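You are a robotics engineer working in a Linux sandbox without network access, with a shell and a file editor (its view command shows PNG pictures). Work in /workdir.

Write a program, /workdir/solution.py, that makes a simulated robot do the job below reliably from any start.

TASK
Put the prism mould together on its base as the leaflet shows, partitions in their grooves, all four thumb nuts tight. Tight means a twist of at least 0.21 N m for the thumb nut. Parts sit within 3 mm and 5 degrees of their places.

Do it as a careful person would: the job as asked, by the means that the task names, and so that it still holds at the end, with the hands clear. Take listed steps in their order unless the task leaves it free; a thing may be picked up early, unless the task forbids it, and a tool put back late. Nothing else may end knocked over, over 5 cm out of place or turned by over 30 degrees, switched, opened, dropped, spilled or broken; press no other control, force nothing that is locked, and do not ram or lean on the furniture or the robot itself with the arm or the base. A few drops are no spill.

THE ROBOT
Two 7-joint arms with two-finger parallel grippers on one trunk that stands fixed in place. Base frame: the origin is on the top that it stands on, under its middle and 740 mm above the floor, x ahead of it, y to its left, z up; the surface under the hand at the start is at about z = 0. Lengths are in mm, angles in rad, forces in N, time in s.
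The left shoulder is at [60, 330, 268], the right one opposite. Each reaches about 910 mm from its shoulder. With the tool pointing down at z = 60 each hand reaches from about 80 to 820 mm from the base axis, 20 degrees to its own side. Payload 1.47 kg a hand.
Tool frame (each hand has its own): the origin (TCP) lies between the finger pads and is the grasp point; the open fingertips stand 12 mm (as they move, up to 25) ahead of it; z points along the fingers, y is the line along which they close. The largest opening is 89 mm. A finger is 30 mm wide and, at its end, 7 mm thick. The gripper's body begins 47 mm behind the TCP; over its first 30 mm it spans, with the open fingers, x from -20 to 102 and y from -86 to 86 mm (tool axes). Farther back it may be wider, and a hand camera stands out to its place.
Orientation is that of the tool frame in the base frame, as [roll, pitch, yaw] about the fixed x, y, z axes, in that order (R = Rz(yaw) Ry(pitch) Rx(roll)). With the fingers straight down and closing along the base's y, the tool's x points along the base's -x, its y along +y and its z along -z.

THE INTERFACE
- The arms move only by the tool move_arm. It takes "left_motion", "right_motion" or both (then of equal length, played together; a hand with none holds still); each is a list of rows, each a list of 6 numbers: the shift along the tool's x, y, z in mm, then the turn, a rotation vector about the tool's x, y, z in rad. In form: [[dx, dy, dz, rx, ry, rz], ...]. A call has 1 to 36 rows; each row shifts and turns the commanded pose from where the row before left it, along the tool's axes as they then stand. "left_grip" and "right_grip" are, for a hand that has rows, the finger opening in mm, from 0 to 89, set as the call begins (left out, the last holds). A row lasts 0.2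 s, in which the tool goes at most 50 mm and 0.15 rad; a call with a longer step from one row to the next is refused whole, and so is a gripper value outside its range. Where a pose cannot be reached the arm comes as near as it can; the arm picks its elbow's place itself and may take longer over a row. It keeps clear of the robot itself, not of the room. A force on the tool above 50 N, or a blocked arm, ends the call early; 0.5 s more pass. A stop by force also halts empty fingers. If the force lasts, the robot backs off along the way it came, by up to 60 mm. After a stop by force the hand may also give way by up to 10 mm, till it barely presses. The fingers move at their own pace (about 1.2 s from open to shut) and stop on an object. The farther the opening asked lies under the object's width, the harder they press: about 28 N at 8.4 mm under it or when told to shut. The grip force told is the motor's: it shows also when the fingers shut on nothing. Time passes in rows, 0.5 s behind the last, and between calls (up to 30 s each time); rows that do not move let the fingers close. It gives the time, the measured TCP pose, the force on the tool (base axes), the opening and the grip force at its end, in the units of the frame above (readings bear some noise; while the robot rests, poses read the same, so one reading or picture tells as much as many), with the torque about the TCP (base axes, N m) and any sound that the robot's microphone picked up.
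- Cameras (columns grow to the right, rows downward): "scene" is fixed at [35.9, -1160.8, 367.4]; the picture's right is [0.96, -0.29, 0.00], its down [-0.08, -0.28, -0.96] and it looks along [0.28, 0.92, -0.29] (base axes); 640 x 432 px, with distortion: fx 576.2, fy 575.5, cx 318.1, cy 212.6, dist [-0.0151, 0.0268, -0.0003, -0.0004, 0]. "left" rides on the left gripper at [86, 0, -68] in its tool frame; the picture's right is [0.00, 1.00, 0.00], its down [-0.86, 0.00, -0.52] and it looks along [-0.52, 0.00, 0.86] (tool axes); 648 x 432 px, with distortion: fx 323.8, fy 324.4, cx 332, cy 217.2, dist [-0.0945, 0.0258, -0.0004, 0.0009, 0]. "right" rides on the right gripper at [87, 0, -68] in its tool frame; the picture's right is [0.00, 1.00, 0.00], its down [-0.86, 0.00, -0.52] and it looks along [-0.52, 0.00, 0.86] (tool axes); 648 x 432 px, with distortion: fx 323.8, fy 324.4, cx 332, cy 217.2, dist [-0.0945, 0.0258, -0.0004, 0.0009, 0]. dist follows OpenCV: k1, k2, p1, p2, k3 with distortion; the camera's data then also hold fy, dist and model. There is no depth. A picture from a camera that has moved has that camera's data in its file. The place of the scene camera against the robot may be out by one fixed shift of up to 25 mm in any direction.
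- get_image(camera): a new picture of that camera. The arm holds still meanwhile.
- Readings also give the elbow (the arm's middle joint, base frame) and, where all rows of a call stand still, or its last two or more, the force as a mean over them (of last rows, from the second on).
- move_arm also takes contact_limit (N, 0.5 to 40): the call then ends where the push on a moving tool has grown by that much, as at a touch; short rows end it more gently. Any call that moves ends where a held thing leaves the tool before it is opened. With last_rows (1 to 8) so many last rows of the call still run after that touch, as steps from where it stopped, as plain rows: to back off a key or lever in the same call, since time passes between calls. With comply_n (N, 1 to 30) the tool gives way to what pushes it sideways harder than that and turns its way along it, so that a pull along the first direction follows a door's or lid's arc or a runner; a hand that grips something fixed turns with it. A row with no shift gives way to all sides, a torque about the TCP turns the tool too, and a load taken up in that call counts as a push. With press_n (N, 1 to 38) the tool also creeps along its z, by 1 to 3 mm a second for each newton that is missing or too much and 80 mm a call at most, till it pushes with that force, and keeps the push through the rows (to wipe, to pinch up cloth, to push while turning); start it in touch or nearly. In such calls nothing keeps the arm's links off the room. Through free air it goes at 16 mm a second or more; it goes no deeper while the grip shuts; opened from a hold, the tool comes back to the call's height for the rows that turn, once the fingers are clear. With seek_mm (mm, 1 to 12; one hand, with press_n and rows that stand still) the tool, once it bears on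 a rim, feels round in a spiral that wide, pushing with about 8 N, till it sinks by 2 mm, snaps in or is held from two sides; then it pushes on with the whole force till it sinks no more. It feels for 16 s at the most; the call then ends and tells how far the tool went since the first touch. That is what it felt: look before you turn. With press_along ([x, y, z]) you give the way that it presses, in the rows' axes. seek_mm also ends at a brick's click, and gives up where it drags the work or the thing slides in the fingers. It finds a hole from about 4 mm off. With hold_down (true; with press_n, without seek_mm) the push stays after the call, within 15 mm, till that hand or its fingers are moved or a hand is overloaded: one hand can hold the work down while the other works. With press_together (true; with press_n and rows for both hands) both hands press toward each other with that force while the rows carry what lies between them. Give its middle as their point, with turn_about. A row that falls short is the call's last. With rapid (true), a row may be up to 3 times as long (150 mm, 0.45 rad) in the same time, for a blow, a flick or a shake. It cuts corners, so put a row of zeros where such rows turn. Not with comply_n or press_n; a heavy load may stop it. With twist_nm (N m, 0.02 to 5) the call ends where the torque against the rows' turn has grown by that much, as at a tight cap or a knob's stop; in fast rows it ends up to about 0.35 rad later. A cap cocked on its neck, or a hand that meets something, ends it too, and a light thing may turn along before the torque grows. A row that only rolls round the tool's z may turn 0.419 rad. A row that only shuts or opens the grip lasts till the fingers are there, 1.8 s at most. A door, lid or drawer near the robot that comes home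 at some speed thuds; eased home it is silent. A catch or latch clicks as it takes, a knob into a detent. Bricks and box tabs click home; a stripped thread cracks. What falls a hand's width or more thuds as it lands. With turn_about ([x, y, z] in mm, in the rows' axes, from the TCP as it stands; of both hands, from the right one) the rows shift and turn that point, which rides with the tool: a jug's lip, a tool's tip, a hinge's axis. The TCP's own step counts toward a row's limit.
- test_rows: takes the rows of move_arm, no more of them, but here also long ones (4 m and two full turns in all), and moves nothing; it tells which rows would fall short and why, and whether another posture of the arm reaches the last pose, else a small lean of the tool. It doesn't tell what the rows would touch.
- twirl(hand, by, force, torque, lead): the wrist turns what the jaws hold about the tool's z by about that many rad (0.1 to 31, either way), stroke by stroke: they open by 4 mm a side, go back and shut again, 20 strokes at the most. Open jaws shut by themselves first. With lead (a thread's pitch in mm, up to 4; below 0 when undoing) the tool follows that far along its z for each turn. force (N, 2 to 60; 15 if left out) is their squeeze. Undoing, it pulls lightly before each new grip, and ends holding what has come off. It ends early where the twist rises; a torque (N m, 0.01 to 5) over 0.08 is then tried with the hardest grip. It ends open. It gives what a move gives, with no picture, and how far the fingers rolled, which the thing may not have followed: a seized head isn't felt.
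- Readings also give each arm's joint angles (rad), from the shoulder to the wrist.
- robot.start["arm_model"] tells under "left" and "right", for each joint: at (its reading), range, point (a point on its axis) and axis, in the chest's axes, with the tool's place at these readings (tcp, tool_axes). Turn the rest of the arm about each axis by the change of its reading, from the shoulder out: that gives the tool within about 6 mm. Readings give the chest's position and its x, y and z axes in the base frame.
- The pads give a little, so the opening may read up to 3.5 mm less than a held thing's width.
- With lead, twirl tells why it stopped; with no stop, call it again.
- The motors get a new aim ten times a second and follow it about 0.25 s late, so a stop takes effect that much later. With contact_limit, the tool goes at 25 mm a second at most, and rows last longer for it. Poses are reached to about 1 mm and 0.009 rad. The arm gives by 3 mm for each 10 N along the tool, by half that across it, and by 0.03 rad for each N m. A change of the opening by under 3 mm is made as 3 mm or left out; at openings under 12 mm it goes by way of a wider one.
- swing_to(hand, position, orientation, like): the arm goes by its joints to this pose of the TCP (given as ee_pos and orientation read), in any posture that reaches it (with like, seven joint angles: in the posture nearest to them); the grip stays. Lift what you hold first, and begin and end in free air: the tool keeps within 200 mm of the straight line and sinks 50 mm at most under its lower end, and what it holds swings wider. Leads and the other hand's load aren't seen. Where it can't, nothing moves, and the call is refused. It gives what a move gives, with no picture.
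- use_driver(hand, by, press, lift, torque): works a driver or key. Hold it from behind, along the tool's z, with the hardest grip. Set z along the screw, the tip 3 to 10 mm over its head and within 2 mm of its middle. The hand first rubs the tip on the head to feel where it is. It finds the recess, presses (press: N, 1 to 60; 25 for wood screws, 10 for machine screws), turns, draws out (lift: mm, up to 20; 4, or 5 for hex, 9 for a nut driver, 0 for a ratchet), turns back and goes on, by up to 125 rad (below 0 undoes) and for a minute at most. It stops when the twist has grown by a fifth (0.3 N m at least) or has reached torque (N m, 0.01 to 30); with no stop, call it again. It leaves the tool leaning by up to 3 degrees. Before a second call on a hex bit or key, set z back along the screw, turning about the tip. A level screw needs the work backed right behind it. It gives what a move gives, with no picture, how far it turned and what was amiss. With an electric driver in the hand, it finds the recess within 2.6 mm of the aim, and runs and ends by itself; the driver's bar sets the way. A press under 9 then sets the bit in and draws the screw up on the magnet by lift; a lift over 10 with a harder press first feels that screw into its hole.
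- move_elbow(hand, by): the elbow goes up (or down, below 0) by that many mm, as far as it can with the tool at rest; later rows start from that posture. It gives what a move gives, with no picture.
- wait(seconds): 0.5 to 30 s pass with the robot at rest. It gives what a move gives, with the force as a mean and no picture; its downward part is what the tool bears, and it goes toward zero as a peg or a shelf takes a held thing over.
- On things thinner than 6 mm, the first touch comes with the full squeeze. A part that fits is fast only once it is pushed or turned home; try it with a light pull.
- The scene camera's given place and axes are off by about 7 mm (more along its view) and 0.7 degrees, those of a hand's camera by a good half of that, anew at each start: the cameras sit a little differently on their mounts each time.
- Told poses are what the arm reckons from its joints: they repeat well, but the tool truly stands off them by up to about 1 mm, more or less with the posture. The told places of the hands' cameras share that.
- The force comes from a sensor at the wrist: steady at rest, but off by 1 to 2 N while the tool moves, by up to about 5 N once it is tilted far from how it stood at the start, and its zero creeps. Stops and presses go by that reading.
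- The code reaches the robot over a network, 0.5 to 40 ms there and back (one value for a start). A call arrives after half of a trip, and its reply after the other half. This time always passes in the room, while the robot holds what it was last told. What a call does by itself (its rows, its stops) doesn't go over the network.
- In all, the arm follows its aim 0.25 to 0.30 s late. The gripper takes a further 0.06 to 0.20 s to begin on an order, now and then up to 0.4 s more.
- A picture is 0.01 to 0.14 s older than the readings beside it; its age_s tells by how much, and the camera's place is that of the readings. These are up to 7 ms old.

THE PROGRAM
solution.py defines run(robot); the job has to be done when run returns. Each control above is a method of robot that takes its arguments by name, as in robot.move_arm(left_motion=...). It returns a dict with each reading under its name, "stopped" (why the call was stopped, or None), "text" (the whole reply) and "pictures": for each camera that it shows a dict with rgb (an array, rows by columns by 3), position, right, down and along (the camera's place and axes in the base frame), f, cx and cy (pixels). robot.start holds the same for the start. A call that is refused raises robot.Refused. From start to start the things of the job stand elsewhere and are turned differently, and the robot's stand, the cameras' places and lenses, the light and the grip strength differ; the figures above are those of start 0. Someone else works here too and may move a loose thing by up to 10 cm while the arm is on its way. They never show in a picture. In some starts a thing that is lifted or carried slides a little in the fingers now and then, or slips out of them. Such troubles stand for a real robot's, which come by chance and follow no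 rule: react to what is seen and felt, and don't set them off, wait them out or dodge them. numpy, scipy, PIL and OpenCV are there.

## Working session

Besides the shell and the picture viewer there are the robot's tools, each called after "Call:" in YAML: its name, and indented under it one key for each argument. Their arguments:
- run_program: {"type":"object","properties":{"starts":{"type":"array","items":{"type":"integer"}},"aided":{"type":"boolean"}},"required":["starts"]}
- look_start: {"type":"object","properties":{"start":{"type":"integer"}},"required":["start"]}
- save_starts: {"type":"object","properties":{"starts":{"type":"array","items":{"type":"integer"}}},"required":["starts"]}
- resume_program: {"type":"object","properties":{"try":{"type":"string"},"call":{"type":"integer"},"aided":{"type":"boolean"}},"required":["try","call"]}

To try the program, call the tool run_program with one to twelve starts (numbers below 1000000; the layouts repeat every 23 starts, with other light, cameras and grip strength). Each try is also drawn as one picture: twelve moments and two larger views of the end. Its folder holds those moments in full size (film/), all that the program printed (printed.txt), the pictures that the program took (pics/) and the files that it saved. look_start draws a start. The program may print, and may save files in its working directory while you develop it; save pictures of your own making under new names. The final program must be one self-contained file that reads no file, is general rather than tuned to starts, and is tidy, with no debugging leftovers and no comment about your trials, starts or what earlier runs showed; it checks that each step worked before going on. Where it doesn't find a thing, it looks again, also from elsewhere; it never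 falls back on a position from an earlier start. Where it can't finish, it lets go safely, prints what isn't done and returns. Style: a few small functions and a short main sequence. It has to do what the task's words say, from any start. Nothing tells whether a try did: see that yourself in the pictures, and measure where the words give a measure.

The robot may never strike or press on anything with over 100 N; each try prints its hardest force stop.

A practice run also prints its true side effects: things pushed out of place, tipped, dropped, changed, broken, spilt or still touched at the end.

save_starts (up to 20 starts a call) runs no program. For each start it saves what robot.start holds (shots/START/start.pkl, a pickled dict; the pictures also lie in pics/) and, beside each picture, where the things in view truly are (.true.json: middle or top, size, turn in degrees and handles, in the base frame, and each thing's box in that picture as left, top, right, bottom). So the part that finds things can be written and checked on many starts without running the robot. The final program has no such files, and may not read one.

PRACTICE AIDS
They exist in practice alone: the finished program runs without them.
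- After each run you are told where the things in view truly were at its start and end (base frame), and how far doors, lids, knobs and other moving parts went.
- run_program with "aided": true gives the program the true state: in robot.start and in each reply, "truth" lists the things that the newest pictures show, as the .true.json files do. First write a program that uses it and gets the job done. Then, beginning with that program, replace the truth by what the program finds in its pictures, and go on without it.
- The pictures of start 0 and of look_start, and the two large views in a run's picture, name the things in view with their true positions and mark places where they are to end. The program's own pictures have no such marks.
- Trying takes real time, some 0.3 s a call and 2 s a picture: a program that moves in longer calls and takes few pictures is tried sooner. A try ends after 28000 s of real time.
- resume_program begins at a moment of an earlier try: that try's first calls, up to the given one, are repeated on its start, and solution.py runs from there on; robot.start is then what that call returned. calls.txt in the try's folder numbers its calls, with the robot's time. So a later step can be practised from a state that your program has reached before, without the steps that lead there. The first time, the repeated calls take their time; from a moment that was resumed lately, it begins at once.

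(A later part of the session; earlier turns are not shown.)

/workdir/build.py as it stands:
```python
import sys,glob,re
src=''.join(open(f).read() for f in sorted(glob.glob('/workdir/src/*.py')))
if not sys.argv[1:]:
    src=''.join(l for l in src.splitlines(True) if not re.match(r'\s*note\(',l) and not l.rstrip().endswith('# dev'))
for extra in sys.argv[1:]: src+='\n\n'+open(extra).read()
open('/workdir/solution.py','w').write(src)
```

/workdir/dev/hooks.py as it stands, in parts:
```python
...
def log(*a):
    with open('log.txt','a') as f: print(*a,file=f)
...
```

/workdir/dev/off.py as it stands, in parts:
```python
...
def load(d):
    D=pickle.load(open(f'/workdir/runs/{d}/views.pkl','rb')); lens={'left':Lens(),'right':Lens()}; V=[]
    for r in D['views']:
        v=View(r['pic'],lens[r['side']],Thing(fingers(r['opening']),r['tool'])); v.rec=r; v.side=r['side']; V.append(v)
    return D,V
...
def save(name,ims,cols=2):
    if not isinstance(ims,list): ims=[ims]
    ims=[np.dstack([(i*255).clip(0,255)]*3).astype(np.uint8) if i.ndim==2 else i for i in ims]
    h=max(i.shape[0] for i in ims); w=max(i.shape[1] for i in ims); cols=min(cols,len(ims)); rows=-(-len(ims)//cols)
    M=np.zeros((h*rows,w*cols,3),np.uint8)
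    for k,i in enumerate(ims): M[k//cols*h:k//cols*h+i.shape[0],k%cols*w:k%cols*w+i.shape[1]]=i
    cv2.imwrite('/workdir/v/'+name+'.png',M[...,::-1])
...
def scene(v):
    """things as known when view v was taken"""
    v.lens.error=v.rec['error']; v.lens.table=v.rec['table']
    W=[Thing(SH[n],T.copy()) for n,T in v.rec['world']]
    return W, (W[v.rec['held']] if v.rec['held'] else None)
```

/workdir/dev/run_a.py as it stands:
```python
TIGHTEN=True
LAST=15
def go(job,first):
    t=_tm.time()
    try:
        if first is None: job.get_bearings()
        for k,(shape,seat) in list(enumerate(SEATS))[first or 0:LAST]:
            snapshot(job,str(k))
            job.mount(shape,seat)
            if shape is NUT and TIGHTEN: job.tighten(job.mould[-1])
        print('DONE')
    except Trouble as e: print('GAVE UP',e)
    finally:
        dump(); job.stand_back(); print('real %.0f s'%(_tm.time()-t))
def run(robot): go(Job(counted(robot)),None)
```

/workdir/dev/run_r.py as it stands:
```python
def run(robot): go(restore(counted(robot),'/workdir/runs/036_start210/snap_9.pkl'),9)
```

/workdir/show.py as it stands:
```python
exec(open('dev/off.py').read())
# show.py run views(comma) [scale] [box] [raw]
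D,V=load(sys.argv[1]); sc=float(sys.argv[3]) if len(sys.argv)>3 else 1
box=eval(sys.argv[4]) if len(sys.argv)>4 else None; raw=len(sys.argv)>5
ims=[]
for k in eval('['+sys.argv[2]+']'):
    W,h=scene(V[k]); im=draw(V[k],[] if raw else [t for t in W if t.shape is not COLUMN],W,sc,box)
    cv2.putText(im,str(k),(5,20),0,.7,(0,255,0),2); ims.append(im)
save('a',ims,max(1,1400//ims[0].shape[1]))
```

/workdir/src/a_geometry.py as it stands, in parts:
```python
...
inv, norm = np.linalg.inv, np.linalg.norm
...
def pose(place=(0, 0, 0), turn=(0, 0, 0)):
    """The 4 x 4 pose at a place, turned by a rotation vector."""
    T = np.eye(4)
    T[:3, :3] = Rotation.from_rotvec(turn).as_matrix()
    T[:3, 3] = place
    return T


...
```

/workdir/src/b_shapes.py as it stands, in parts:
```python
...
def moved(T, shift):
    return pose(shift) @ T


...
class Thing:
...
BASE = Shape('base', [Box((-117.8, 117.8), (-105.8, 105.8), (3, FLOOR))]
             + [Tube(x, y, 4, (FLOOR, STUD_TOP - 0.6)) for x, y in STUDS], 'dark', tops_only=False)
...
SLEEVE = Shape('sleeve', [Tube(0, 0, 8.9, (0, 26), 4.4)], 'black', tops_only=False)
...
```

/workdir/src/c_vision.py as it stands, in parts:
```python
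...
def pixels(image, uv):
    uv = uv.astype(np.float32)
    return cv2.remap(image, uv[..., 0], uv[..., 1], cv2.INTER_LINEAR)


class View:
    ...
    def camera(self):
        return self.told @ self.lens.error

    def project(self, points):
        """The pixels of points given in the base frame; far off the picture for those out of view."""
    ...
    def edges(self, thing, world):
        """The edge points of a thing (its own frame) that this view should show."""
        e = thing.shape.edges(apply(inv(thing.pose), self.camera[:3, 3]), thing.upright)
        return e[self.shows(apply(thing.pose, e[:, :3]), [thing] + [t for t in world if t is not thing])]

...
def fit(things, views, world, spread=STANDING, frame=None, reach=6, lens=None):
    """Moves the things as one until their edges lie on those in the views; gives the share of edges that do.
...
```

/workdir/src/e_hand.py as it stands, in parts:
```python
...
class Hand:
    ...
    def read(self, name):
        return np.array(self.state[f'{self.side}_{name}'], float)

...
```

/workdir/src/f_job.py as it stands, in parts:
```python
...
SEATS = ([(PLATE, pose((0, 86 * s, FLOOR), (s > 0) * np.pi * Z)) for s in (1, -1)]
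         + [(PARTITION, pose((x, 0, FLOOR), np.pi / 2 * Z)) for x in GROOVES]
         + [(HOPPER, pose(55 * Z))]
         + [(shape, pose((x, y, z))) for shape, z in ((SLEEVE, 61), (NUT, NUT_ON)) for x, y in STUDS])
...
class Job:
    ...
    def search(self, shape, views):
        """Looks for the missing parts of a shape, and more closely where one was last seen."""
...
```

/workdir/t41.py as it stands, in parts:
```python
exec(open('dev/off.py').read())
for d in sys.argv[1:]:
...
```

```bash
cd /workdir && for s in 231 472 473 483; do echo "== $s"; grep -v "swing\|unwound" runs/046_start$s/log.txt | grep -B7 -A3 TROUBLE | cut -c1-230 | head -48; done
```

```text
== 231
[v11 c50] gripped 12.00 27.9 [ 1.9 -1.1  1. ] D[ 0.37 -0.32  0.36] r[0.8 1.7 3.4]
[v12 c52] held 0.71 D[0.4  0.4  0.07] r[0.8 1.9 3.7] 0.35 12.00
[v13 c56] slide [np.float32(0.82), np.float32(0.81), np.float32(0.82), np.float32(0.81), np.float32(0.19)] D[ 0.07 -0.01 -0.7 ] r[ 0.  -0.1  0.2]
[v13 c56] mould 0.89 D[-0.33 -0.22 -0.29] r[-0.  -0.  -0.5]
[v13 c57] aimed D[-0.08  0.04 -0.18] r[-1.1  0.5 -2. ] [ 0.3 -0.1 -6.7] [-0.03  0.05  0.01]
[v13 c64] felt [-0.14  0.43  0.44] [ 1.4 -1.1 -7.1] [-0.07  0.06 -0.04]
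  c67 3 rows None | right hand out of reach, approached as far as the arm can: row 1 (row 1: the arm would meet the robot's body; short by 15.0 mm and 0.0 rad) [ 224.  -377.    91.9] [-2.15  0.77  1.94  2.74  2.52 -0.86  1.94]
[v14 c68] TROUBLE the right hand was stopped on its way (out of reach) [ 224. -377.   92.] 123.10 
[v14 c71] test right hand would fall short: row 1, 2 (row 1: the arm would meet the robot's body; short by 44.0 mm and 0.0 rad; another posture of the arm reaches the last pose)
[v20 c95] find mould [np.float32(0.9), np.float32(0.9)] D[ 0.45 -0.1   0.  ] r[-0.5  0.3  1.6]
[v20 c95] stock [('lea', 483, -349), ('hop', 324, -664), ('end', 224, -369), ('end', 117, -116), ('par', 381, -140), ('par', 376, -183), ('par', 372, -85), ('par', 360, -13), ('sle', 482, -749), ('sle', 540, -596), ('sle', 482, -6
[v20 c95] stock [('lea', 483, -349), ('hop', 324, -664), ('end', 224, -369), ('end', 117, -116), ('par', 381, -140), ('par', 376, -183), ('par', 372, -85), ('par', 360, -13), ('sle', 482, -749), ('sle', 540, -596), ('sle', 482, -6
[v20 c100] trip end plate [ 224. -369.   14.] [ 224. -370.   13.] lean -0.25 cost 13.55
[v21 c102] hover 0.97 D[0.02 0.84 0.23] r[-0.  -0.1 -0.6]
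[v21 c105] gripped 12.00 28.2 [-2.1 -0.4  0.2] D[ 0.35 -0.45 -0.53] r[-4.9 -0.4 -0.8]
[v22 c107] held 0.99 D[ 0.06  0.48 -0.12] r[-4.9 -0.1 -0.1] 0.67 12.00
[v23 c110] slide [np.float32(0.8), np.float32(0.79), np.float32(0.78), np.float32(0.82), np.float32(0.69)] D[-0.07  0.06 -6.67] r[ 0.   0.1 -0.2]
[v24 c111] TROUBLE the mould is not where it was [ 224. -376.  162.] 185.80 
[v30 c140] find mould [np.float32(0.88), np.float32(0.88), np.float32(0.06)] D[ -0.99 -13.24  -0.01] r[ 0.1 -0.1 33.3]
[v34 c153] stock [('lea', 483, -349), ('hop', 324, -664), ('end', 117, -116, -1, array([0., 0., 1.])), ('par', 381, -140), ('par', 377, -182), ('par', 373, -84), ('par', 360, -13), ('sle', 482, -748), ('sle', 540, -595), ('sle', 4
[v34 c153] stock [('lea', 483, -349), ('hop', 324, -664), ('end', 117, -116, -1, array([0., 0., 1.])), ('par', 381, -140), ('par', 377, -182), ('par', 373, -84), ('par', 360, -13), ('sle', 482, -748), ('sle', 540, -595), ('sle', 4
[v34 c158] trip end plate [ 231. -364.   13.] [ 239. -377.   13.] lean -0.25 cost 14.43
[v35 c160] hover 0.96 D[0.65 0.48 0.33] r[ 0.  -0.  -0.5]
[v35 c163] gripped 12.00 28.1 [0.3 0.5 0.4] D[-0.63  0.66  0.44] r[ 4.  -4.3 -2.5]
[v36 c165] held 0.98 D[ 0.18  0.85 -0.23] r[ 4.  -4.  -2.4] 0.71 12.00
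[v37 c167] TROUBLE the end plate slipped out of the fingers [ 259. -376.  139.] 287.20 
[v43 c191] find mould [np.float32(0.85), np.float32(0.85), np.float32(0.11)] D[ 0.04  0.01 -0.  ] r[ 0.  -0.2  0.3]
[v47 c205] stock [('lea', 483, -349), ('hop', 324, -664), ('end', 117, -116, -1, array([-0.,  0.,  1.])), ('par', 382, -140), ('par', 377, -182), ('par', 372, -84), ('par', 360, -13), ('sle', 481, -749), ('sle', 540, -595), ('sle'
[v47 c205] stock [('lea', 483, -349), ('hop', 324, -664), ('end', 117, -116, -1, array([-0.,  0.,  1.])), ('par', 382, -140), ('par', 377, -182), ('par', 372, -84), ('par', 360, -13), ('sle', 481, -749), ('sle', 540, -595), ('sle'
--
[v94 c520] mould 0.94 D[-0.07  0.02 -0.07] r[ 0.  -0.1  0.6]
[v94 c520] placed [0.84 0.66 0.47] D[-0.09  0.74  0.02] r[-0. -0.  0.]
#### snapshot 9 call 521 clock 825.1
[v94 c524] trip sleeve [ 481. -749.   -1.] [ 415. -468.   59.] lean 0.00 cost 18.36
[v95 c526] hover 0.94 D[ 1.04  0.66 -0.06] r[-0.  -0.2  0. ]
[v95 c529] gripped 18.10 27.7 [ 0.5 -0.1  1.1] D[-0.33  0.02  0.87] r[-4.5  0.3 -3.6]
[v96 c531] held 0.53 D[-0.14  0.22 -0.02] r[-4.5  0.2 -3.6] 0.40 18.10
[v97 c533] TROUBLE the sleeve slipped out of the fingers [ 467. -596.  161.] 846.00 
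[v103 c556] find mould [np.float32(0.92), np.float32(0.92)] D[1.28 0.41 0.01] r[0.1 0.1 1.1]
[v107 c568] stock [('lea', 483, -349), ('sle', 540, -595, -2, array([0., 0., 1.])), ('thu', 175, -665), ('thu', 70, -625), ('thu', 137, -503), ('thu', 79, -515), ('sle', 427, -796, -2, array([-0., -0.,  1.]))]
[v107 c568] stock [('lea', 483, -349), ('sle', 540, -595, -2, array([0., 0., 1.])), ('thu', 175, -665), ('thu', 70, -625), ('thu', 137, -503), ('thu', 79, -515), ('sle', 427, -796, -2, array([-0., -0.,  1.]))]
== 472
[v92 c482] slide [np.float32(0.43), np.float32(0.14), np.float32(0.16), np.float32(0.15), np.float32(0.13)] D[0.   0.02 0.43] r[ 0. -0.  0.]
[v92 c482] mould 0.75 D[-0.17  0.13 -0.21] r[-0.  -0.   0.5]
[v92 c486] aimed D[ 0.03 -0.02  0.02] r[ 0.8  5.3 -3.1] [-0.6  0.3 -0.5] [-0.02 -0.07 -0.03]
[v92 c493] felt [-0.04  0.51 27.13] [-0.4  0.3  0. ] [-0.02  0.   -0.01]
[v92 c495] felt [-0.34  0.31 27.13] [-1.1  1.1  0.4] [-0.06 -0.04 -0.01]
[v92 c497] felt [-0.34  0.41 27.13] [-1.   0.8  0. ] [-0.03 -0.06 -0.02]
[v93 c499] slide [np.float32(0.48), np.float32(0.28), np.float32(0.29), np.float32(0.23), np.float32(0.19)] D[-0.01 -0.   -0.57] r[-0.  0. -0.]
[v94 c500] TROUBLE the sleeve doesn't go into its place [ 399. -471.  123.] 744.80 
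[v100 c526] find mould [np.float32(0.83), np.float32(0.83)] D[-0.89 -1.16  0.01] r[ 0.4  0.1 -0.6]
[v104 c538] stock [('lea', 478, -342), ('sle', 559, -624, -2, array([ 0., -0.,  1.])), ('thu', 179, -653), ('thu', 77, -568), ('thu', 167, -557), ('thu', 108, -691)]
[v116 c575] stock [('lea', 478, -342), ('sle', 559, -624, -2, array([ 0., -0.,  1.])), ('thu', 179, -653), ('thu', 77, -568), ('thu', 167, -557), ('thu', 108, -691)]
== 473
[v59 c309] felt [-0.09  0.8  -2.16] [ 0.   0.7 -3.7] [-0.28  0.08  0.01]
[v60 c313] mould 0.89 D[ 0.01 -0.03  0.17] r[-0.2  0.2 -0.3]
[v60 c313] placed [0.99 0.86 0.81] D[-0.26  0.05 -0.03] r[-0.   0.   4.6]
#### snapshot 6 call 314 clock 543.5
[v60 c317] trip hopper [256.  62.  -1.] [530.  90.  54.] lean -0.15 cost 15.99
[v61 c319] hover 0.99 D[ 0.26  0.73 -0.1 ] r[2.  1.5 0.2]
[v61 c322] gripped 5.90 28.1 [-0.5  3.3  3.7] D[-0.44  0.07  0.71] r[-3.   1.1 -3.5]
[v62 c323] TROUBLE the fingers missed the hopper [255.  58.  27.] 558.20 
[v67 c343] find mould [np.float32(0.95), np.float32(0.95)] D[-0.23 -0.42 -0.01] r[ 0.  -0.1  0.1]
[v71 c355] stock [('lea', 548, -73), ('sle', 249, -171), ('sle', 248, -76), ('sle', 291, -69), ('sle', 254, -129), ('thu', 309, 196), ('thu', 400, 324), ('thu', 486, 243), ('thu', 188, 285), ('hop', 180, 48, -1, array([ 0., -0.,  
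[v71 c355] stock [('lea', 548, -73), ('sle', 249, -171), ('sle', 248, -76), ('sle', 291, -69), ('sle', 254, -129), ('thu', 309, 196), ('thu', 400, 324), ('thu', 486, 243), ('thu', 188, 285), ('hop', 180, 48, -1, array([ 0., -0.,  
== 483
[v53 c337] felt [ 0.3  -0.13  0.82] [0.9 0.5 1.2] [-0.04  0.15 -0.02]
[v54 c341] mould 0.84 D[ 0.05  0.03 -0.13] r[0.1 0.3 0.2]
[v54 c341] placed [0.88 0.48 0.4 ] D[-0.23  0.24 -0.01] r[ 0.1 -0.1 -0. ]
#### snapshot 11 call 342 clock 515.5
[v54 c346] trip thumb nut [ 182. -489.   -2.] [ 224. -225.   92.] lean 0.20 cost 18.86
[v55 c348] hover 0.90 D[ 0.62  0.57 -0.04] r[-0.  -0.1 -0. ]
[v55 c351] gripped 0.00 22.6 [-0.4 -0.1 -0.1] D[ 0.13 -0.44  0.18] r[ 3.1 -1.   7.2]
[v56 c352] TROUBLE the fingers missed the thumb nut [ 184. -493.   28.] 533.20 
[v62 c375] find mould [np.float32(0.89), np.float32(0.89)] D[ 1.07 -0.55  0.01] r[-0.2 -0.2 -0.2]
[v66 c387] stock [('lea', 483, -300), ('thu', 178, -566, -2, array([-0.,  0.,  1.])), ('thu', 86, -441, -2, array([-0., -0.,  1.])), ('thu', 85, -597, -2, array([-0.,  0.,  1.])), ('thu', 232, -536, -2, array([0., 0., 1.]))]
[v66 c387] stock [('lea', 483, -300), ('thu', 178, -566, -2, array([-0.,  0.,  1.])), ('thu', 86, -441, -2, array([-0., -0.,  1.])), ('thu', 85, -597, -2, array([-0.,  0.,  1.])), ('thu', 232, -536, -2, array([0., 0., 1.]))]
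```

```bash
cd /workdir && grep -v "swing\|unwound" runs/046_start472/log.txt | grep -B22 -A16 TROUBLE | cut -c1-250 ; sed -n 470,502p runs/046_start472/calls.txt | tr '\n' ';'
```

```text
[v70 c401] stock [('lea', 478, -342), ('sle', 558, -621, -2, array([0., 0., 1.])), ('thu', 179, -653), ('thu', 77, -568), ('thu', 167, -557), ('thu', 108, -691)]
[v82 c438] stock [('lea', 478, -342), ('sle', 558, -621, -2, array([0., 0., 1.])), ('thu', 179, -653), ('thu', 77, -568), ('thu', 167, -557), ('thu', 108, -691)]
[v86 c450] on base 1 [ 107.81 -690.99   -1.31] [0. 0. 1.]
[v87 c453] placed [0.74 0.8  0.72] D[ 0.03 -0.06 -0.  ] r[ 0.  0. -0.]
[v87 c456] trip sleeve [ 558. -621.   -2.] [ 396. -467.   59.] lean 0.25 cost 19.41
[v88 c458] hover 0.91 D[ 1.32  0.99 -0.16] r[-0.  -0.2  0.8]
[v88 c461] gripped 17.70 28.1 [-0.7  0.5 -0.2] D[ 0.1  -0.03  1.2 ] r[ 2.8 -2.3  7.7]
[v89 c463] held 0.56 D[-0.95  0.09 -0.05] r[ 2.8 -2.3  7.7] 0.01 17.70
[v90 c466] slide [np.float32(0.59), np.float32(0.27), np.float32(0.24), np.float32(0.21), np.float32(0.26)] D[-0.    0.02 -0.19] r[ 0. -0.  0.]
[v90 c466] mould 0.74 D[ 1.02  1.12 -0.05] r[-0.  -0.   0.5]
[v90 c467] aimed D[0.3  0.05 0.84] r[-5.6  5.3  0.3] [-0.4 -0.1 -0.5] [ 0.05 -0.04 -0.02]
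[v90 c474] felt [-0.21  0.19 26.59] [-0.9  0.1  0.6] [-0.01 -0.05 -0.03]
[v90 c476] felt [-0.41  0.09 26.59] [-1.3  1.3  0. ] [-0.07 -0.05 -0.02]
[v90 c478] felt [-0.21  0.19 26.49] [-1.1  0.8 -0.1] [-0.03 -0.05 -0.02]
[v91 c480] slide [np.float32(0.44), np.float32(0.21), np.float32(0.28), np.float32(0.22), np.float32(0.17)] D[ 0.  -0.  -0.1] r[-0.  0. -0.]
[v92 c482] slide [np.float32(0.43), np.float32(0.14), np.float32(0.16), np.float32(0.15), np.float32(0.13)] D[0.   0.02 0.43] r[ 0. -0.  0.]
[v92 c482] mould 0.75 D[-0.17  0.13 -0.21] r[-0.  -0.   0.5]
[v92 c486] aimed D[ 0.03 -0.02  0.02] r[ 0.8  5.3 -3.1] [-0.6  0.3 -0.5] [-0.02 -0.07 -0.03]
[v92 c493] felt [-0.04  0.51 27.13] [-0.4  0.3  0. ] [-0.02  0.   -0.01]
[v92 c495] felt [-0.34  0.31 27.13] [-1.1  1.1  0.4] [-0.06 -0.04 -0.01]
[v92 c497] felt [-0.34  0.41 27.13] [-1.   0.8  0. ] [-0.03 -0.06 -0.02]
[v93 c499] slide [np.float32(0.48), np.float32(0.28), np.float32(0.29), np.float32(0.23), np.float32(0.19)] D[-0.01 -0.   -0.57] r[-0.  0. -0.]
[v94 c500] TROUBLE the sleeve doesn't go into its place [ 399. -471.  123.] 744.80 
[v100 c526] find mould [np.float32(0.83), np.float32(0.83)] D[-0.89 -1.16  0.01] r[ 0.4  0.1 -0.6]
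[v104 c538] stock [('lea', 478, -342), ('sle', 559, -624, -2, array([ 0., -0.,  1.])), ('thu', 179, -653), ('thu', 77, -568), ('thu', 167, -557), ('thu', 108, -691)]
[v116 c575] stock [('lea', 478, -342), ('sle', 559, -624, -2, array([ 0., -0.,  1.])), ('thu', 179, -653), ('thu', 77, -568), ('thu', 167, -557), ('thu', 108, -691)]
[v120 c587] on base 1 [ 107.82 -690.81   -1.36] [0. 0. 1.]
[v121 c590] placed [0.73 0.75 0.72] D[ 0.29 -0.09 -0.  ] r[0.  0.1 0. ]
#### snapshot 10 call 591 clock 868.2
[v121 c595] trip sleeve [ 559. -624.   -2.] [ 397. -275.   58.] lean 0.00 cost 24.39
[v122 c597] hover 0.93 D[ 1.47  0.93 -0.08] r[ 0.1 -0.2  0.8]
[v122 c600] gripped 17.70 28.1 [-0.7  0.2 -0.2] D[-0.09 -0.45 -0.27] r[ 0.4 -2.1  0.9]
[v123 c602] held 0.43 D[-0.34 -0.22 -0.05] r[ 0.4 -2.2  0.9] -0.23 17.70
[v124 c606] slide [np.float32(0.63), np.float32(0.21), np.float32(0.19), np.float32(0.1), np.float32(0.16)] D[ 0.05 -0.01 -0.1 ] r[-0.  -0.1  0. ]
[v124 c606] mould 0.90 D[0.7  0.28 0.3 ] r[-0.   0.1 -0.9]
[v124 c609] aimed D[-0.34  0.08 -0.68] r[-1.8  0.   1.7] [-0.6 -0.1  0.1] [ 0.02 -0.09 -0.01]
[v124 c616] felt [0.4  0.16 0.12] [-0.6  0.8  0.4] [ 0.   -0.06  0.  ]
[v125 c620] mould 0.88 D[0.08 0.15 0.51] r[-0.1  0.1  0.4]
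[v125 c620] placed [0.91 0.76 0.52] D[-0.29 -0.13 -0.02] r[-0.  -0.1 -0. ]
470 700.1 s move_arm;471 700.9 s move_arm;472 701.6 s move_arm;473 702.4 s move_arm;474 703.5 s move_arm;475 707.6 s move_arm;476 708.7 s move_arm;477 712.8 s move_arm;478 713.9 s move_arm;479 718.0 s move_arm;480 718.1 s get_image;481 719.5 s move_arm;482 719.5 s get_image;483 720.9 s move_arm;484 722.1 s move_arm;485 723.3 s move_arm;486 724.4 s move_arm;487 725.2 s move_arm;488 726.0 s move_arm;489 726.8 s move_arm;490 727.6 s move_arm;491 728.4 s move_arm;492 729.1 s move_arm;493 730.2 s move_arm;494 734.4 s move_arm;495 735.4 s move_arm;496 739.6 s move_arm;497 740.6 s move_arm;498 744.8 s move_arm;499 744.8 s get_image;500 744.9 s get_image;501 745.9 s move_arm;502 747.2 s move_arm;
```

```bash
cd /workdir && grep -v "swing\|unwound" runs/046_start472/log.txt | awk '/snapshot 9/,/v87/' | cut -c1-250 ; python3 - <<'E'
import glob,re,collections
import numpy as np
rows=collections.defaultdict(list)
for f in sorted(glob.glob('/workdir/runs/0[2-4]*_start*/log.txt')):
    if int(f.split('/')[3][:3])<24: continue
    seat=None; felt=None; lastc=None
    for l in open(f):
        m=re.match(r'#### snapshot (\d+)',l)
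        if m: seat=int(m.group(1))
        m=re.match(r'\[v\d+ c(\d+)\] felt \[(.*?)\]',l)
        if m: felt=float(m.group(2).split()[2]); lastc=int(m.group(1))
        m=re.match(r'\[v(\d+) c(\d+)\] placed \[(.*?)\]',l)
        if m and lastc and int(m.group(2))-lastc<9:
            s=[float(x) for x in m.group(3).split()]
            kind='plate' if seat<2 else 'part' if seat<6 else 'hop' if seat<7 else 'sleeve' if seat<11 else 'nut'
            rows[kind].append((s[0]-max(s[1:]),s[0],felt,f.split('/')[3],m.group(1)))
for k,r in rows.items():
    r.sort(); print(k,len(r))
    for x in r[:7]: print('   margin %.2f share %.2f felt %.1f'%x[:3],x[3:])
    print('   lowest',[('%.2f'%x[1],x[2],x[3],x[4]) for x in sorted(r,key=lambda x:x[1])[:5]])
E
```

```text
#### snapshot 9 call 339 clock 516.0
[v56 c343] trip sleeve [ 504. -687.   -2.] [ 396. -466.   59.] lean 0.00 cost 17.91
[v57 c345] hover 0.93 D[ 0.94  0.81 -0.07] r[-0.  -0.3  0.6]
[v57 c348] gripped 17.70 27.7 [-0.3 -0.3 -0.5] D[-0.68  0.13 -0.39] r[-3.3 -3.8 -1.1]
[v58 c350] held 0.58 D[-0.48  0.14  0.09] r[-3.3 -4.  -1.1] 0.26 17.70
[v59 c353] slide [np.float32(0.53), np.float32(0.3), np.float32(0.18), np.float32(0.19), np.float32(0.12)] D[0.02 0.02 0.2 ] r[ 0. -0.  0.]
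[v59 c353] mould 0.74 D[ 0.06  0.63 -0.45] r[-0.  -0.   1.6]
[v59 c354] aimed D[-0.01 -0.51 -0.12] r[-1.7  1.9  1.7] [-0.6 -0.3 -0.3] [ 0.05 -0.08  0.  ]
[v59 c361] felt [ 0.16 -0.17  0.77] [-0.8 -0.4  0.5] [ 0.05 -0.08  0.  ]
[v60 c365] mould 0.79 D[ 0.21  0.21 -0.23] r[-0.1  0.1 -0.3]
[v60 c365] placed [0.55 0.52 0.4 ] D[ 0.    0.06 -0.  ] r[-0. -0.  0.]
[v66 c389] find mould [np.float32(0.85), np.float32(0.85)] D[-0.91 -1.05  0.01] r[-0.1  0.1 -1. ]
[v70 c401] stock [('lea', 478, -342), ('sle', 558, -621, -2, array([0., 0., 1.])), ('thu', 179, -653), ('thu', 77, -568), ('thu', 167, -557), ('thu', 108, -691)]
[v82 c438] stock [('lea', 478, -342), ('sle', 558, -621, -2, array([0., 0., 1.])), ('thu', 179, -653), ('thu', 77, -568), ('thu', 167, -557), ('thu', 108, -691)]
[v86 c450] on base 1 [ 107.81 -690.99   -1.31] [0. 0. 1.]
[v87 c453] placed [0.74 0.8  0.72] D[ 0.03 -0.06 -0.  ] r[ 0.  0. -0.]Traceback (most recent call last):
  File "<stdin>", line 15, in <module>
TypeError: '<' not supported between instances of 'NoneType' and 'int'
```

```bash
cd /workdir && cat > t43.py <<'E'
import glob,re,collections
import numpy as np
rows=collections.defaultdict(list)
for f in sorted(glob.glob('/workdir/runs/0[2-9]*_start*/log.txt')):
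    if int(f.split('/')[3][:3])<20: continue
    seat=None; felt=None; lastc=None
    for l in open(f):
        m=re.match(r'#### snapshot (\d+)',l)
        if m: seat=int(m.group(1))
        m=re.match(r'\[v\d+ c(\d+)\] felt \[(.*?)\]',l)
        if m: felt=float(m.group(2).split()[2]); lastc=int(m.group(1))
        m=re.match(r'\[v(\d+) c(\d+)\] placed \[(.*?)\]',l)
        if m and seat is not None:
            s=[float(x) for x in m.group(3).split()]
            kind='plate' if seat<2 else 'part' if seat<6 else 'hop' if seat<7 else 'sleeve' if seat<11 else 'nut'
            if not(lastc and int(m.group(2))-lastc<9): kind+='_far'
            rows[kind].append((s[0]-max(s[1:]),s[0],felt or 0,f.split('/')[3],m.group(1)))
if __name__=='__main__':
  for k,r in sorted(rows.items()):
    r.sort(); print(k,len(r))
    if 'far' in k:
        print('   highest',[('%.2f %.2f'%(x[1],x[0]),x[3],x[4]) for x in sorted(r,key=lambda x:-x[1])[:8]]); continue
    for x in r[:6]: print('   margin %.2f share %.2f felt %.1f'%x[:3],x[3:])
    print('   lowest',[('%.2f'%x[1],x[2],x[3],x[4]) for x in sorted(r,key=lambda x:x[1])[:8]])
    print('   felt', np.percentile([x[2] for x in r],[0,1,10,50,90,99,100]))
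E
python3 t43.py; python3 show.py 046_start472 60,87,121,125 2 "(170,90,490,330)" raw
```

```text
hop 67
   margin 0.05 share 0.99 felt 0.5 ('035_start205', '73')
   margin 0.09 share 0.99 felt 0.5 ('036_start210', '51')
   margin 0.14 share 0.98 felt 0.6 ('035_start208', '51')
   margin 0.15 share 0.99 felt 0.6 ('046_start404', '77')
   margin 0.18 share 0.96 felt 0.8 ('027_start16', '47')
   margin 0.22 share 0.98 felt 0.5 ('046_start401', '46')
   lowest [('0.94', 0.37, '039_start224', '77'), ('0.96', 0.75, '027_start16', '47'), ('0.96', 0.6, '046_start472', '48'), ('0.97', 0.63, '036_start211', '39'), ('0.98', 0.56, '035_start208', '51'), ('0.98', 0.48, '046_start401', '46'), ('0.98', 0.54, '039_start226', '68'), ('0.98', 0.52, '036_start216', '83')]
   felt [-0.67   -0.2278  0.262   0.5     0.69    0.9958  1.24  ]
hop_far 4
   highest [('0.36 -0.05', '030_start0', '147'), ('0.36 -0.04', '030_start0', '171'), ('0.35 -0.06', '030_start0', '99'), ('0.34 -0.06', '030_start0', '123')]
nut 239
   margin -0.10 share 0.76 felt 1.9 ('039_start228', '86')
   margin -0.07 share 0.85 felt 0.9 ('035_start204', '73')
   margin -0.06 share 0.80 felt 1.3 ('039_start228', '76')
   margin -0.04 share 0.83 felt -1.0 ('035_start208', '126')
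   margin -0.04 share 0.84 felt 0.7 ('035_start206', '106')
   margin -0.04 share 0.84 felt 0.7 ('039_start228', '71')
   lowest [('0.56', -2.81, '032_start103', '111'), ('0.64', 1.87, '032_start106', '108'), ('0.67', 2.15, '032_start106', '113'), ('0.69', 1.62, '027_start16', '86'), ('0.70', -0.14, '032_start101', '63'), ('0.70', 0.65, '032_start101', '58'), ('0.71', -0.15, '032_start108', '69'), ('0.72', 0.46, '036_start211', '79')]
   felt [-2.81   -0.9434 -0.222   0.55    1.454   2.2562  3.17  ]
nut_far 27
   highest [('1.00 0.01', '035_start204', '105'), ('0.93 0.02', '032_start103', '142'), ('0.38 -0.05', '046_start404', '132'), ('0.35 -0.05', '046_start404', '303'), ('0.35 -0.04', '046_start404', '453'), ('0.35 -0.03', '046_start404', '353'), ('0.34 -0.04', '046_start404', '428'), ('0.34 -0.04', '046_start404', '628')]
part 283
   margin -0.14 share 0.80 felt 0.8 ('039_start223', '22')
   margin -0.11 share 0.62 felt 16.1 ('046_start404', '49')
   margin -0.07 share 0.87 felt -1.9 ('046_start487', '43')
   margin -0.07 share 0.91 felt -4.1 ('046_start472', '34')
   margin -0.05 share 0.90 felt -0.6 ('046_start487', '39')
   margin -0.03 share 0.90 felt -0.8 ('039_start228', '23')
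   lowest [('0.62', 16.12, '046_start404', '49'), ('0.69', -7.3, '035_start220', '28'), ('0.78', -6.96, '036_start266', '32'), ('0.79', -6.67, '036_start243', '38'), ('0.80', 0.8, '039_start223', '22'), ('0.82', -6.81, '035_start220', '64'), ('0.85', -2.58, '035_start220', '53'), ('0.87', -1.91, '046_start487', '43')]
   felt [-8.29   -7.6836 -6.93   -2.16    0.44    2.7664 16.12  ]
plate 147
   margin -0.02 share 0.08 felt 0.9 ('027_start15', '33')
   margin 0.08 share 0.92 felt -2.2 ('027_start19', '14')
   margin 0.10 share 0.89 felt 2.6 ('039_start228', '15')
   margin 0.10 share 0.91 felt 2.7 ('036_start211', '15')
   margin 0.11 share 0.91 felt 0.7 ('035_start203', '14')
   margin 0.11 share 0.94 felt 0.4 ('032_start102', '14')
   lowest [('0.08', 0.95, '027_start15', '33'), ('0.88', 0.99, '032_start106', '15'), ('0.89', 2.62, '039_start228', '15'), ('0.90', 4.34, '032_start108', '15'), ('0.90', 1.02, '030_start11', '14'), ('0.91', 2.68, '036_start211', '15'), ('0.91', 0.66, '035_start203', '14'), ('0.91', 1.43, '027_start10', '14')]
   felt [-2.22   -0.3302  0.164   0.69    1.76    5.933  14.99  ]
plate_far 12
   highest [('0.09 -0.01', '027_start15', '28'), ('0.09 0.01', '027_start15', '113'), ('0.08 -0.02', '027_start15', '81'), ('0.08 0.01', '027_start15', '65'), ('0.07 -0.01', '027_start15', '145'), ('0.07 -0.01', '027_start15', '177'), ('0.07 -0.01', '027_start15', '193'), ('0.07 0.00', '027_start15', '49')]
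sleeve 263
   margin -0.09 share 0.70 felt -0.5 ('046_start403', '42')
   margin -0.07 share 0.60 felt 4.9 ('035_start220', '106')
   margin -0.07 share 0.73 felt 1.9 ('035_start204', '42')
   margin -0.06 share 0.51 felt -0.1 ('036_start211', '43')
   margin -0.05 share 0.64 felt -0.3 ('046_start231', '80')
   margin -0.04 share 0.72 felt 0.4 ('039_start224', '81')
   lowest [('0.51', -0.1, '036_start211', '43'), ('0.54', -1.36, '036_start210', '98'), ('0.55', 0.77, '046_start472', '60'), ('0.60', 4.9, '035_start220', '106'), ('0.60', 0.59, '035_start201', '50'), ('0.61', 0.27, '027_start18', '83'), ('0.63', -0.56, '027_start10', '53'), ('0.64', -0.26, '046_start231', '80')]
   felt [-1.83   -1.398  -0.54    0.07    0.746   2.0914  4.9   ]
sleeve_far 20
   highest [('0.74 -0.06', '046_start472', '87'), ('0.73 -0.02', '046_start472', '121'), ('0.65 -0.01', '036_start210', '485'), ('0.59 -0.03', '036_start210', '197'), ('0.58 -0.06', '036_start210', '317'), ('0.57 -0.03', '036_start210', '365'), ('0.56 -0.03', '036_start210', '413'), ('0.54 -0.10', '036_start210', '151')]
```

View /workdir/v/a.png

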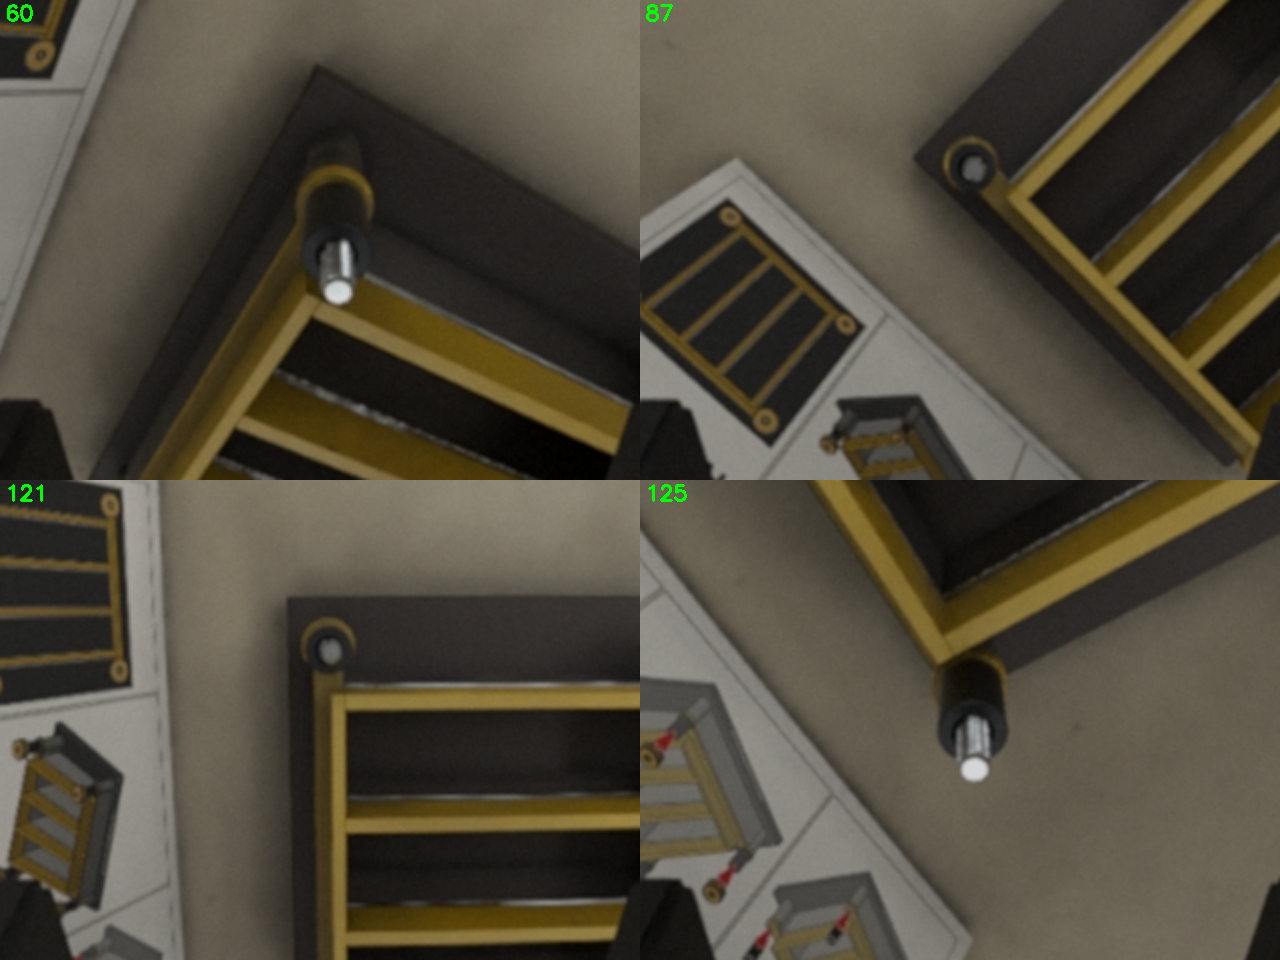

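```bash
cd /workdir && cat src/b_shapes.py | sed -n 1,125p && grep -n "ALL_ROUND" src/a_geometry.py
```

```text
def downward(heading, lean=0.0, place=(0, 0, 0)):
    """A tool pose with the fingers down and the camera looking along `heading`; `lean` raises the camera."""
    return pose(place, heading * Z) @ pose(turn=lean * Y) @ pose(turn=np.pi * Y)


def moved(T, shift):
    return pose(shift) @ T


def between(A, B, count):
    """`count` poses on the straight way from A to B, with B but without A."""
    turn = turn_of(inv(A) @ B)
    return [moved(A, s * (B - A)[:3, 3]) @ pose(turn=s * turn) for s in np.arange(1, count + 1) / count]


# ---------------------------------------------------------------- the parts

class Shape:
    """A kind of thing, made of solids. Its origin is the middle of its underside."""

    def __init__(self, name, solids, colour=None, tops_only=True):
        self.name, self.solids, self.colour, self.tops_only = name, solids, colour, tops_only
        lo, hi = np.min([s.lo for s in solids], 0), np.max([s.hi for s in solids], 0)
        self.bounds, self.height = Box(*np.c_[lo, hi]), hi[2]
        self.cloud = np.vstack([e[:, :3] for s in solids for e in s.edges(1e4 * X, 8)])

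    def distance(self, points):
        return np.min([s.distance(points) for s in self.solids], 0)

    def lowest(self, T):
        return apply(T, self.cloud)[:, 2].min()

    def flipped(self, T):
        """The pose that fills the same room upside down. Only on a nut, by its collar, does that show."""
        return T @ pose(self.height * Z, np.pi * Y)

    def crossed(self, points, rays):
        hit = self.bounds.crossed(points, rays)
        if hit.any():
            hit[hit] = np.any([s.crossed(points[hit], rays[hit]) for s in self.solids], 0)
        return hit

    def edges(self, eye, upright):
        """The edge points that show well in a picture, without the seams between solids."""
        found = []
        for solid in self.solids:
            e = np.vstack(list(solid.edges(eye, 2.5)))
            if self.tops_only and upright:
                e = e[(e[:, 2] > solid.hi[2] - 0.01) | ((e[:, 5] > 0.5) & (solid.hi[2] - solid.lo[2] > 50))]
            for other in self.solids:
                if other is not solid:
                    e = e[other.distance(e[:, :3]) > 0.5]
            found.append(e)
        return np.vstack(found)


class Thing:
    def __init__(self, shape, T):
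        self.shape, self.pose, self.doubted = shape, T, False

    @property
    def place(self):
        return self.pose[:3, 3]

    @property
    def upright(self):
        return self.pose[2, 2] > 0.8

    @property
    def upside_down(self):
        return self.pose[2, 2] < -0.8


FLOOR, STUD_TOP = 15, 102
STUDS = [(96, 86), (-96, 86), (-96, -86), (96, -86)]
GROOVES = (-75, -25, 25, 75)
RIBS = np.reshape([-88] + [x + side for x in GROOVES for side in (-5.5, 5.5)] + [88], (-1, 2))

BASE = Shape('base', [Box((-117.8, 117.8), (-105.8, 105.8), (3, FLOOR))]
             + [Tube(x, y, 4, (FLOOR, STUD_TOP - 0.6)) for x, y in STUDS], 'dark', tops_only=False)
PLATE = Shape('end plate', [Box((-88, 88), (-5.9, 2), (0, 40))] + [Box(xs, (2, 5.9), (0, 40)) for xs in RIBS]
              + [Tube(x, 0, 8.8, zs, bore) for x in (-96, 96) for zs, bore in (((0, 39), 4.5), ((39, 40), 5.5))],
              'steel')
PARTITION = Shape('partition', [Box((-82.9, 82.9), (-4.9, 4.9), (0, 40))], 'steel')
HOPPER = Shape('hopper', [Box((x - 3, x + 3), (-80, 80), (0, 25)) for x in GROOVES]
               + [Box((-78, 78), (80 * s, 85 * s), (0, 25)) for s in (-1, 1)]
               + [Box((-86, 86), (80 * s, 92 * s), (0, 6)) for s in (-1, 1)]
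               + [Tube(x, y, 10.9, (0, 6), 4.6) for x, y in STUDS], 'yellow')
SLEEVE = Shape('sleeve', [Tube(0, 0, 8.9, (0, 26), 4.4)], 'black', tops_only=False)
NUT = Shape('thumb nut', [Tube(0, 0, 9, (0, 4), 5.2), Tube(0, 0, 13.7, (4, 16), 4.2)], 'brass', tops_only=False)
COLLAR = Shape('collar', NUT.solids[:1], tops_only=False)
LEAFLET = Shape('leaflet', [Board(420, 300, np.pi / 3)], 'paper', tops_only=False)
LEAFLET.cloud = LEAFLET.solids[0].face
COLUMN = Shape('column', [Tube(0, 0, 64, (0, 14)), Tube(0, 0, 52, (14, 320))])
CAMERA = np.array([87, 0, -68])

# How a part rests on a level surface when it has fallen over.
LYING = {PLATE: [pose((0, 20 * s, 8.8), s * np.pi / 2 * X) for s in (1, -1)],
         PARTITION: [pose((0, 20, 4.9), np.pi / 2 * X)],
         SLEEVE: [pose((13, 0, 8.9), -np.pi / 2 * Y)],
         NUT: [pose((8, 0, 13.7), -np.pi / 2 * Y)]}


def fingertip(opening):
    """How far the fingertips stand ahead of the TCP; their links swing forward as they close."""
    return np.sqrt(55 ** 2 - (opening / 2 - 9) ** 2) - 30.5


def fingers(opening):
    tip, half, solids = fingertip(opening), opening / 2, []
    for s in (-1, 1):
        solids += [Box((-15, 15), (s * half, s * (half + 7)), (tip - 17, tip)),
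                   Box((-15, 15), (s * half, s * (half + 13)), (tip - 50, tip - 17)),
                   Box((-16, 16), (s * (half + 2), s * (half + 26)), (tip - 62, tip - 42)),
                   Box((-17, 17), (s * (half + 5), s * (half + 45)), (tip - 95, tip - 57))]
    return Shape('fingers', solids)


@functools.cache
def gripper(opening):
    body = [Box((-43, 43), (-60, 60), (-160, -65)), Box((-21, 21), (-67, 67), (-100, -43))]
    camera = [Box((60, 108), (-26, 26), (-110, -51)), Box((30, 95), (-15, 15), (-160, -80))]
    return Shape('gripper', fingers(opening).solids + body + camera)
17:ALL_ROUND = np.arange(12) * np.pi / 6
```

```bash
cd /workdir && cat > t44.py <<'E'
exec(open('dev/off.py').read())
import re
out=[]
for d in sys.argv[1:]:
    D,V=load(d)
    # when was each sleeve seat filled (by log: first 'felt' in snapshot 7..10 that went home)
    seat=None; filled={}; nut={}
    for l in open(f'runs/{d}/log.txt'):
        m=re.match(r'#### snapshot (\d+)',l)
        if m: seat=int(m.group(1))
        m=re.match(r'\[v(\d+) c(\d+)\] felt \[(.*?)\]',l)
        if m and seat is not None and float(m.group(3).split()[2])<6: filled.setdefault(seat,int(m.group(1)))
    if 6 not in filled: continue
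    for k,v in enumerate(V):
        if k<=filled[6]: continue
        W,h=scene(v); base=[t for t in W if t.shape is BASE][0]
        for j in range(4):
            if k>=filled.get(11+j,9999)-0 or k==filled.get(7+j): continue
            T=base.pose@SEATS[7+j][1]; ray=v.camera[:3,3]-T[:3,3]; dist=norm(ray); obl=np.arccos(ray[2]/dist)
            others=[t for t in W if norm(t.place-T[:3,3])>8]
            g=Thing(SLEEVE,T)
            if dist>330 or len(v.edges(g,others))<0.7*len(v.edges(g,[base])) or len(v.edges(g,others))<25: continue
            sh=[fit([Thing(SLEEVE,moved(T,r*Z))],[v],others,(0.7, 0.7, 0.2, 0.002, 0.002, 0.005), reach=3) for r in (0,4,8)]
            side=np.cross(ray,Z); side/=norm(side); fr=np.cross(Z,side)
            P=T[:3,3]+8.9*fr+np.linspace(-4,4,9)[:,None,None]*side+np.linspace(4,23,10)[:,None]*Z
            px=pixels(v.image,v.project(P))+8; light=np.log(px[...,:2].mean(2))-v.lens.table[1]
            out.append((k>filled.get(7+j,9999),dist,obl,*sh,np.percentile(light,90),np.median(light),int(d.split('start')[1]),k,j))
np.save('v/sl.npy',np.array(out,float))
E
time python3 t44.py 046_start{472,481,404,497,401,403,423,473,483,487,231} 036_start211 035_start204 039_start224 && python3 - <<'E'
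import numpy as np
np.set_printoptions(suppress=True,precision=2,linewidth=200)
A=np.load('/workdir/v/sl.npy')
for lo,hi in ((0,.25),(.25,.5),(.5,.75),(.75,1.3)):
    for p in (0,1):
        B=A[(A[:,0]==p)&(A[:,2]>lo)&(A[:,2]<hi)]
        if len(B): print((lo,hi),'present' if p else 'absent ',len(B),'share',np.percentile(B[:,3],[0,5,50,95,100]),'light90',np.percentile(B[:,6],[0,5,50,95,100]),'med',np.percentile(B[:,7],[0,5,50,95,100]))
E
```

```text
Traceback (most recent call last):
  File "/workdir/t44.py", line 5, in <module>
    D,V=load(d)
        ~~~~^^^
  File "<string>", line 7, in load
FileNotFoundError: [Errno 2] No such file or directory: '/workdir/runs/036_start211/views.pkl'

real	0m32.901s
user	0m29.696s
sys	0m3.148s
```

```bash
cd /workdir && time python3 t44.py $(ls runs/*/views.pkl | cut -d/ -f2 | grep "^039\|^046") && python3 - <<'E'
import numpy as np
np.set_printoptions(suppress=True,precision=2,linewidth=200)
A=np.load('/workdir/v/sl.npy')
for lo,hi in ((0,.25),(.25,.5),(.5,.75),(.75,1.3)):
    for p in (0,1):
        B=A[(A[:,0]==p)&(A[:,2]>lo)&(A[:,2]<hi)]
        if len(B): print((lo,hi),'present' if p else 'absent ',len(B),'share',np.percentile(B[:,3],[0,5,50,95,100]),'light90',np.percentile(B[:,6],[0,5,50,95,100]),'med',np.percentile(B[:,7],[0,5,50,95,100]))
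E
```

```text
(0, 0.25) present 47 share [0.61 0.65 0.8  0.86 0.87] light90 [-0.56 -0.44 -0.29 -0.18 -0.14] med [-0.63 -0.6  -0.44 -0.34 -0.28]
(0.25, 0.5) absent  5 share [0.14 0.14 0.19 0.22 0.22] light90 [-0.09 -0.09  0.    0.03  0.03] med [-0.34 -0.33 -0.26 -0.23 -0.22]
(0.25, 0.5) present 80 share [0.17 0.63 0.85 0.95 0.97] light90 [-1.51 -1.42 -1.11 -0.82 -0.18] med [-1.63 -1.59 -1.23 -1.   -0.45]
(0.5, 0.75) absent  54 share [0.09 0.1  0.16 0.24 0.27] light90 [-0.33 -0.23 -0.07  0.02  0.08] med [-0.55 -0.49 -0.36 -0.22 -0.17]
(0.5, 0.75) present 42 share [0.6  0.79 0.88 0.93 0.94] light90 [-1.64 -1.53 -1.28 -1.12 -1.08] med [-2.07 -1.79 -1.4  -1.24 -1.16]
(0.75, 1.3) absent  79 share [0.08 0.15 0.22 0.41 0.45] light90 [-0.33 -0.28 -0.11  0.03  0.12] med [-0.59 -0.52 -0.39 -0.27 -0.22]
(0.75, 1.3) present 180 share [0.17 0.63 0.89 0.95 1.  ] light90 [-1.64 -1.5  -1.33  0.17  0.25] med [-1.75 -1.62 -1.47 -0.94 -0.57]
real	0m53.175s
user	0m49.428s
sys	0m3.297s
```

```bash
cd /workdir && sed -e 's/if k>=filled.get(11+j,9999)-0 or k==filled.get(7+j): continue/if k>=filled.get(11+j,9999) or k<=filled.get(7+j,9999): continue/' -e 's/SEATS\[7+j\]/SEATS[11+j]/' -e 's/Thing(SLEEVE/Thing(NUT/g' t44.py > t45.py && python3 t45.py $(ls runs/*/views.pkl | cut -d/ -f2 | grep "^039\|^046") && python3 - <<'E'
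import numpy as np
np.set_printoptions(suppress=True,precision=2,linewidth=200)
A=np.load('/workdir/v/sl.npy')
for lo,hi in ((0,.25),(.25,.5),(.5,.75),(.75,1.3)):
    B=A[(A[:,2]>lo)&(A[:,2]<hi)]
    if len(B): print((lo,hi),'absent nut',len(B),'share',np.percentile(B[:,3],[0,5,50,95,100]))
E
cat dev/res.sh dev/ed.py; ls dev; python3 - <<'E'
import glob,re,collections
worst=[]
for f in sorted(glob.glob('/workdir/runs/0[3-9]*_start*/log.txt')):
    seat=None; c=collections.Counter()
    for l in open(f):
        m=re.match(r'#### snapshot (\d+)',l)
        if m: seat=int(m.group(1))
        m=re.search(r'TROUBLE (.*?) \[',l)
        if m: c[seat,m.group(1)]+=1
    try: done='DONE' in open(f.replace('log.txt','printed.txt')).read()
    except: done=None
    if c: worst.append((c.most_common(1)[0][1],c.most_common(1)[0][0],f.split('/')[3],done))
for w in sorted(worst,key=lambda w:-w[0])[:14]: print(w)
E
```

```text
(0, 0.25) absent nut 47 share [0.19 0.23 0.32 0.35 0.38]
(0.25, 0.5) absent nut 21 share [0.06 0.08 0.14 0.22 0.23]
(0.5, 0.75) absent nut 87 share [0.04 0.07 0.16 0.3  0.36]
(0.75, 1.3) absent nut 205 share [0.04 0.08 0.16 0.33 0.46]
#!/bin/bash
# res.sh run snapshot first  -> builds a resuming solution and prints the call number
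cd /workdir
echo "def run(robot): go(restore(counted(robot),'/workdir/runs/$1/snap_$2.pkl'),${3:-$2})" > dev/run_r.py
python3 build.py dev/hooks.py dev/run_a.py dev/run_r.py && python3 -c "import solution" && grep "snapshot $2 " runs/$1/log.txt
def sub(p,*pairs):
    p='/workdir/'+p; s=open(p).read()
    for a,b in pairs:
        assert s.count(a)==1,(p,a,s.count(a))
        s=s.replace(a,b)
    open(p,'w').write(s)
def cut(p,a,b,new):
    p='/workdir/'+p; s=open(p).read(); i=s.index(a); j=s.index(b,i) if b else len(s)
    open(p,'w').write(s[:i]+new+s[j:])
base0.py
check.py
drop.py
ed.py
fake.py
hooks.py
kin0.py
kin1.py
m005.npy
notight.py
off.py
res.sh
run_a.py
run_r.py
run_survey.py
run_t.py
v0.py
(20, (10, 'the sleeve is out of reach'), '036_start210', False)
(20, (4, 'the partition is out of reach'), '036_start243', False)
(20, (0, 'the right hand was stopped on its way (out of reach)'), '039_start231', False)
(20, (14, 'no thumb nut is seen'), '046_start404', False)
(16, (1, 'the end plate slipped out of the fingers'), '039_start227', False)
(12, (0, 'the right arm finds no way there'), '032_start100', False)
(10, (4, 'the mould is not where it was'), '032_start109', False)
(4, (6, 'no hopper is seen'), '030_start0', False)
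(3, (11, 'the right arm finds no way there'), '032_start111', False)
(3, (3, 'the fingers met something on the way to the partition'), '035_start220', True)
(3, (13, 'the thumb nut slipped out of the fingers'), '036_start212', True)
(2, (1, "the right hand didn't get there (None)"), '030_start1', False)
(2, (1, "the right hand didn't get there (None)"), '030_start4', False)
(2, (14, 'the thumb nut slipped out of the fingers'), '032_start103', True)
```

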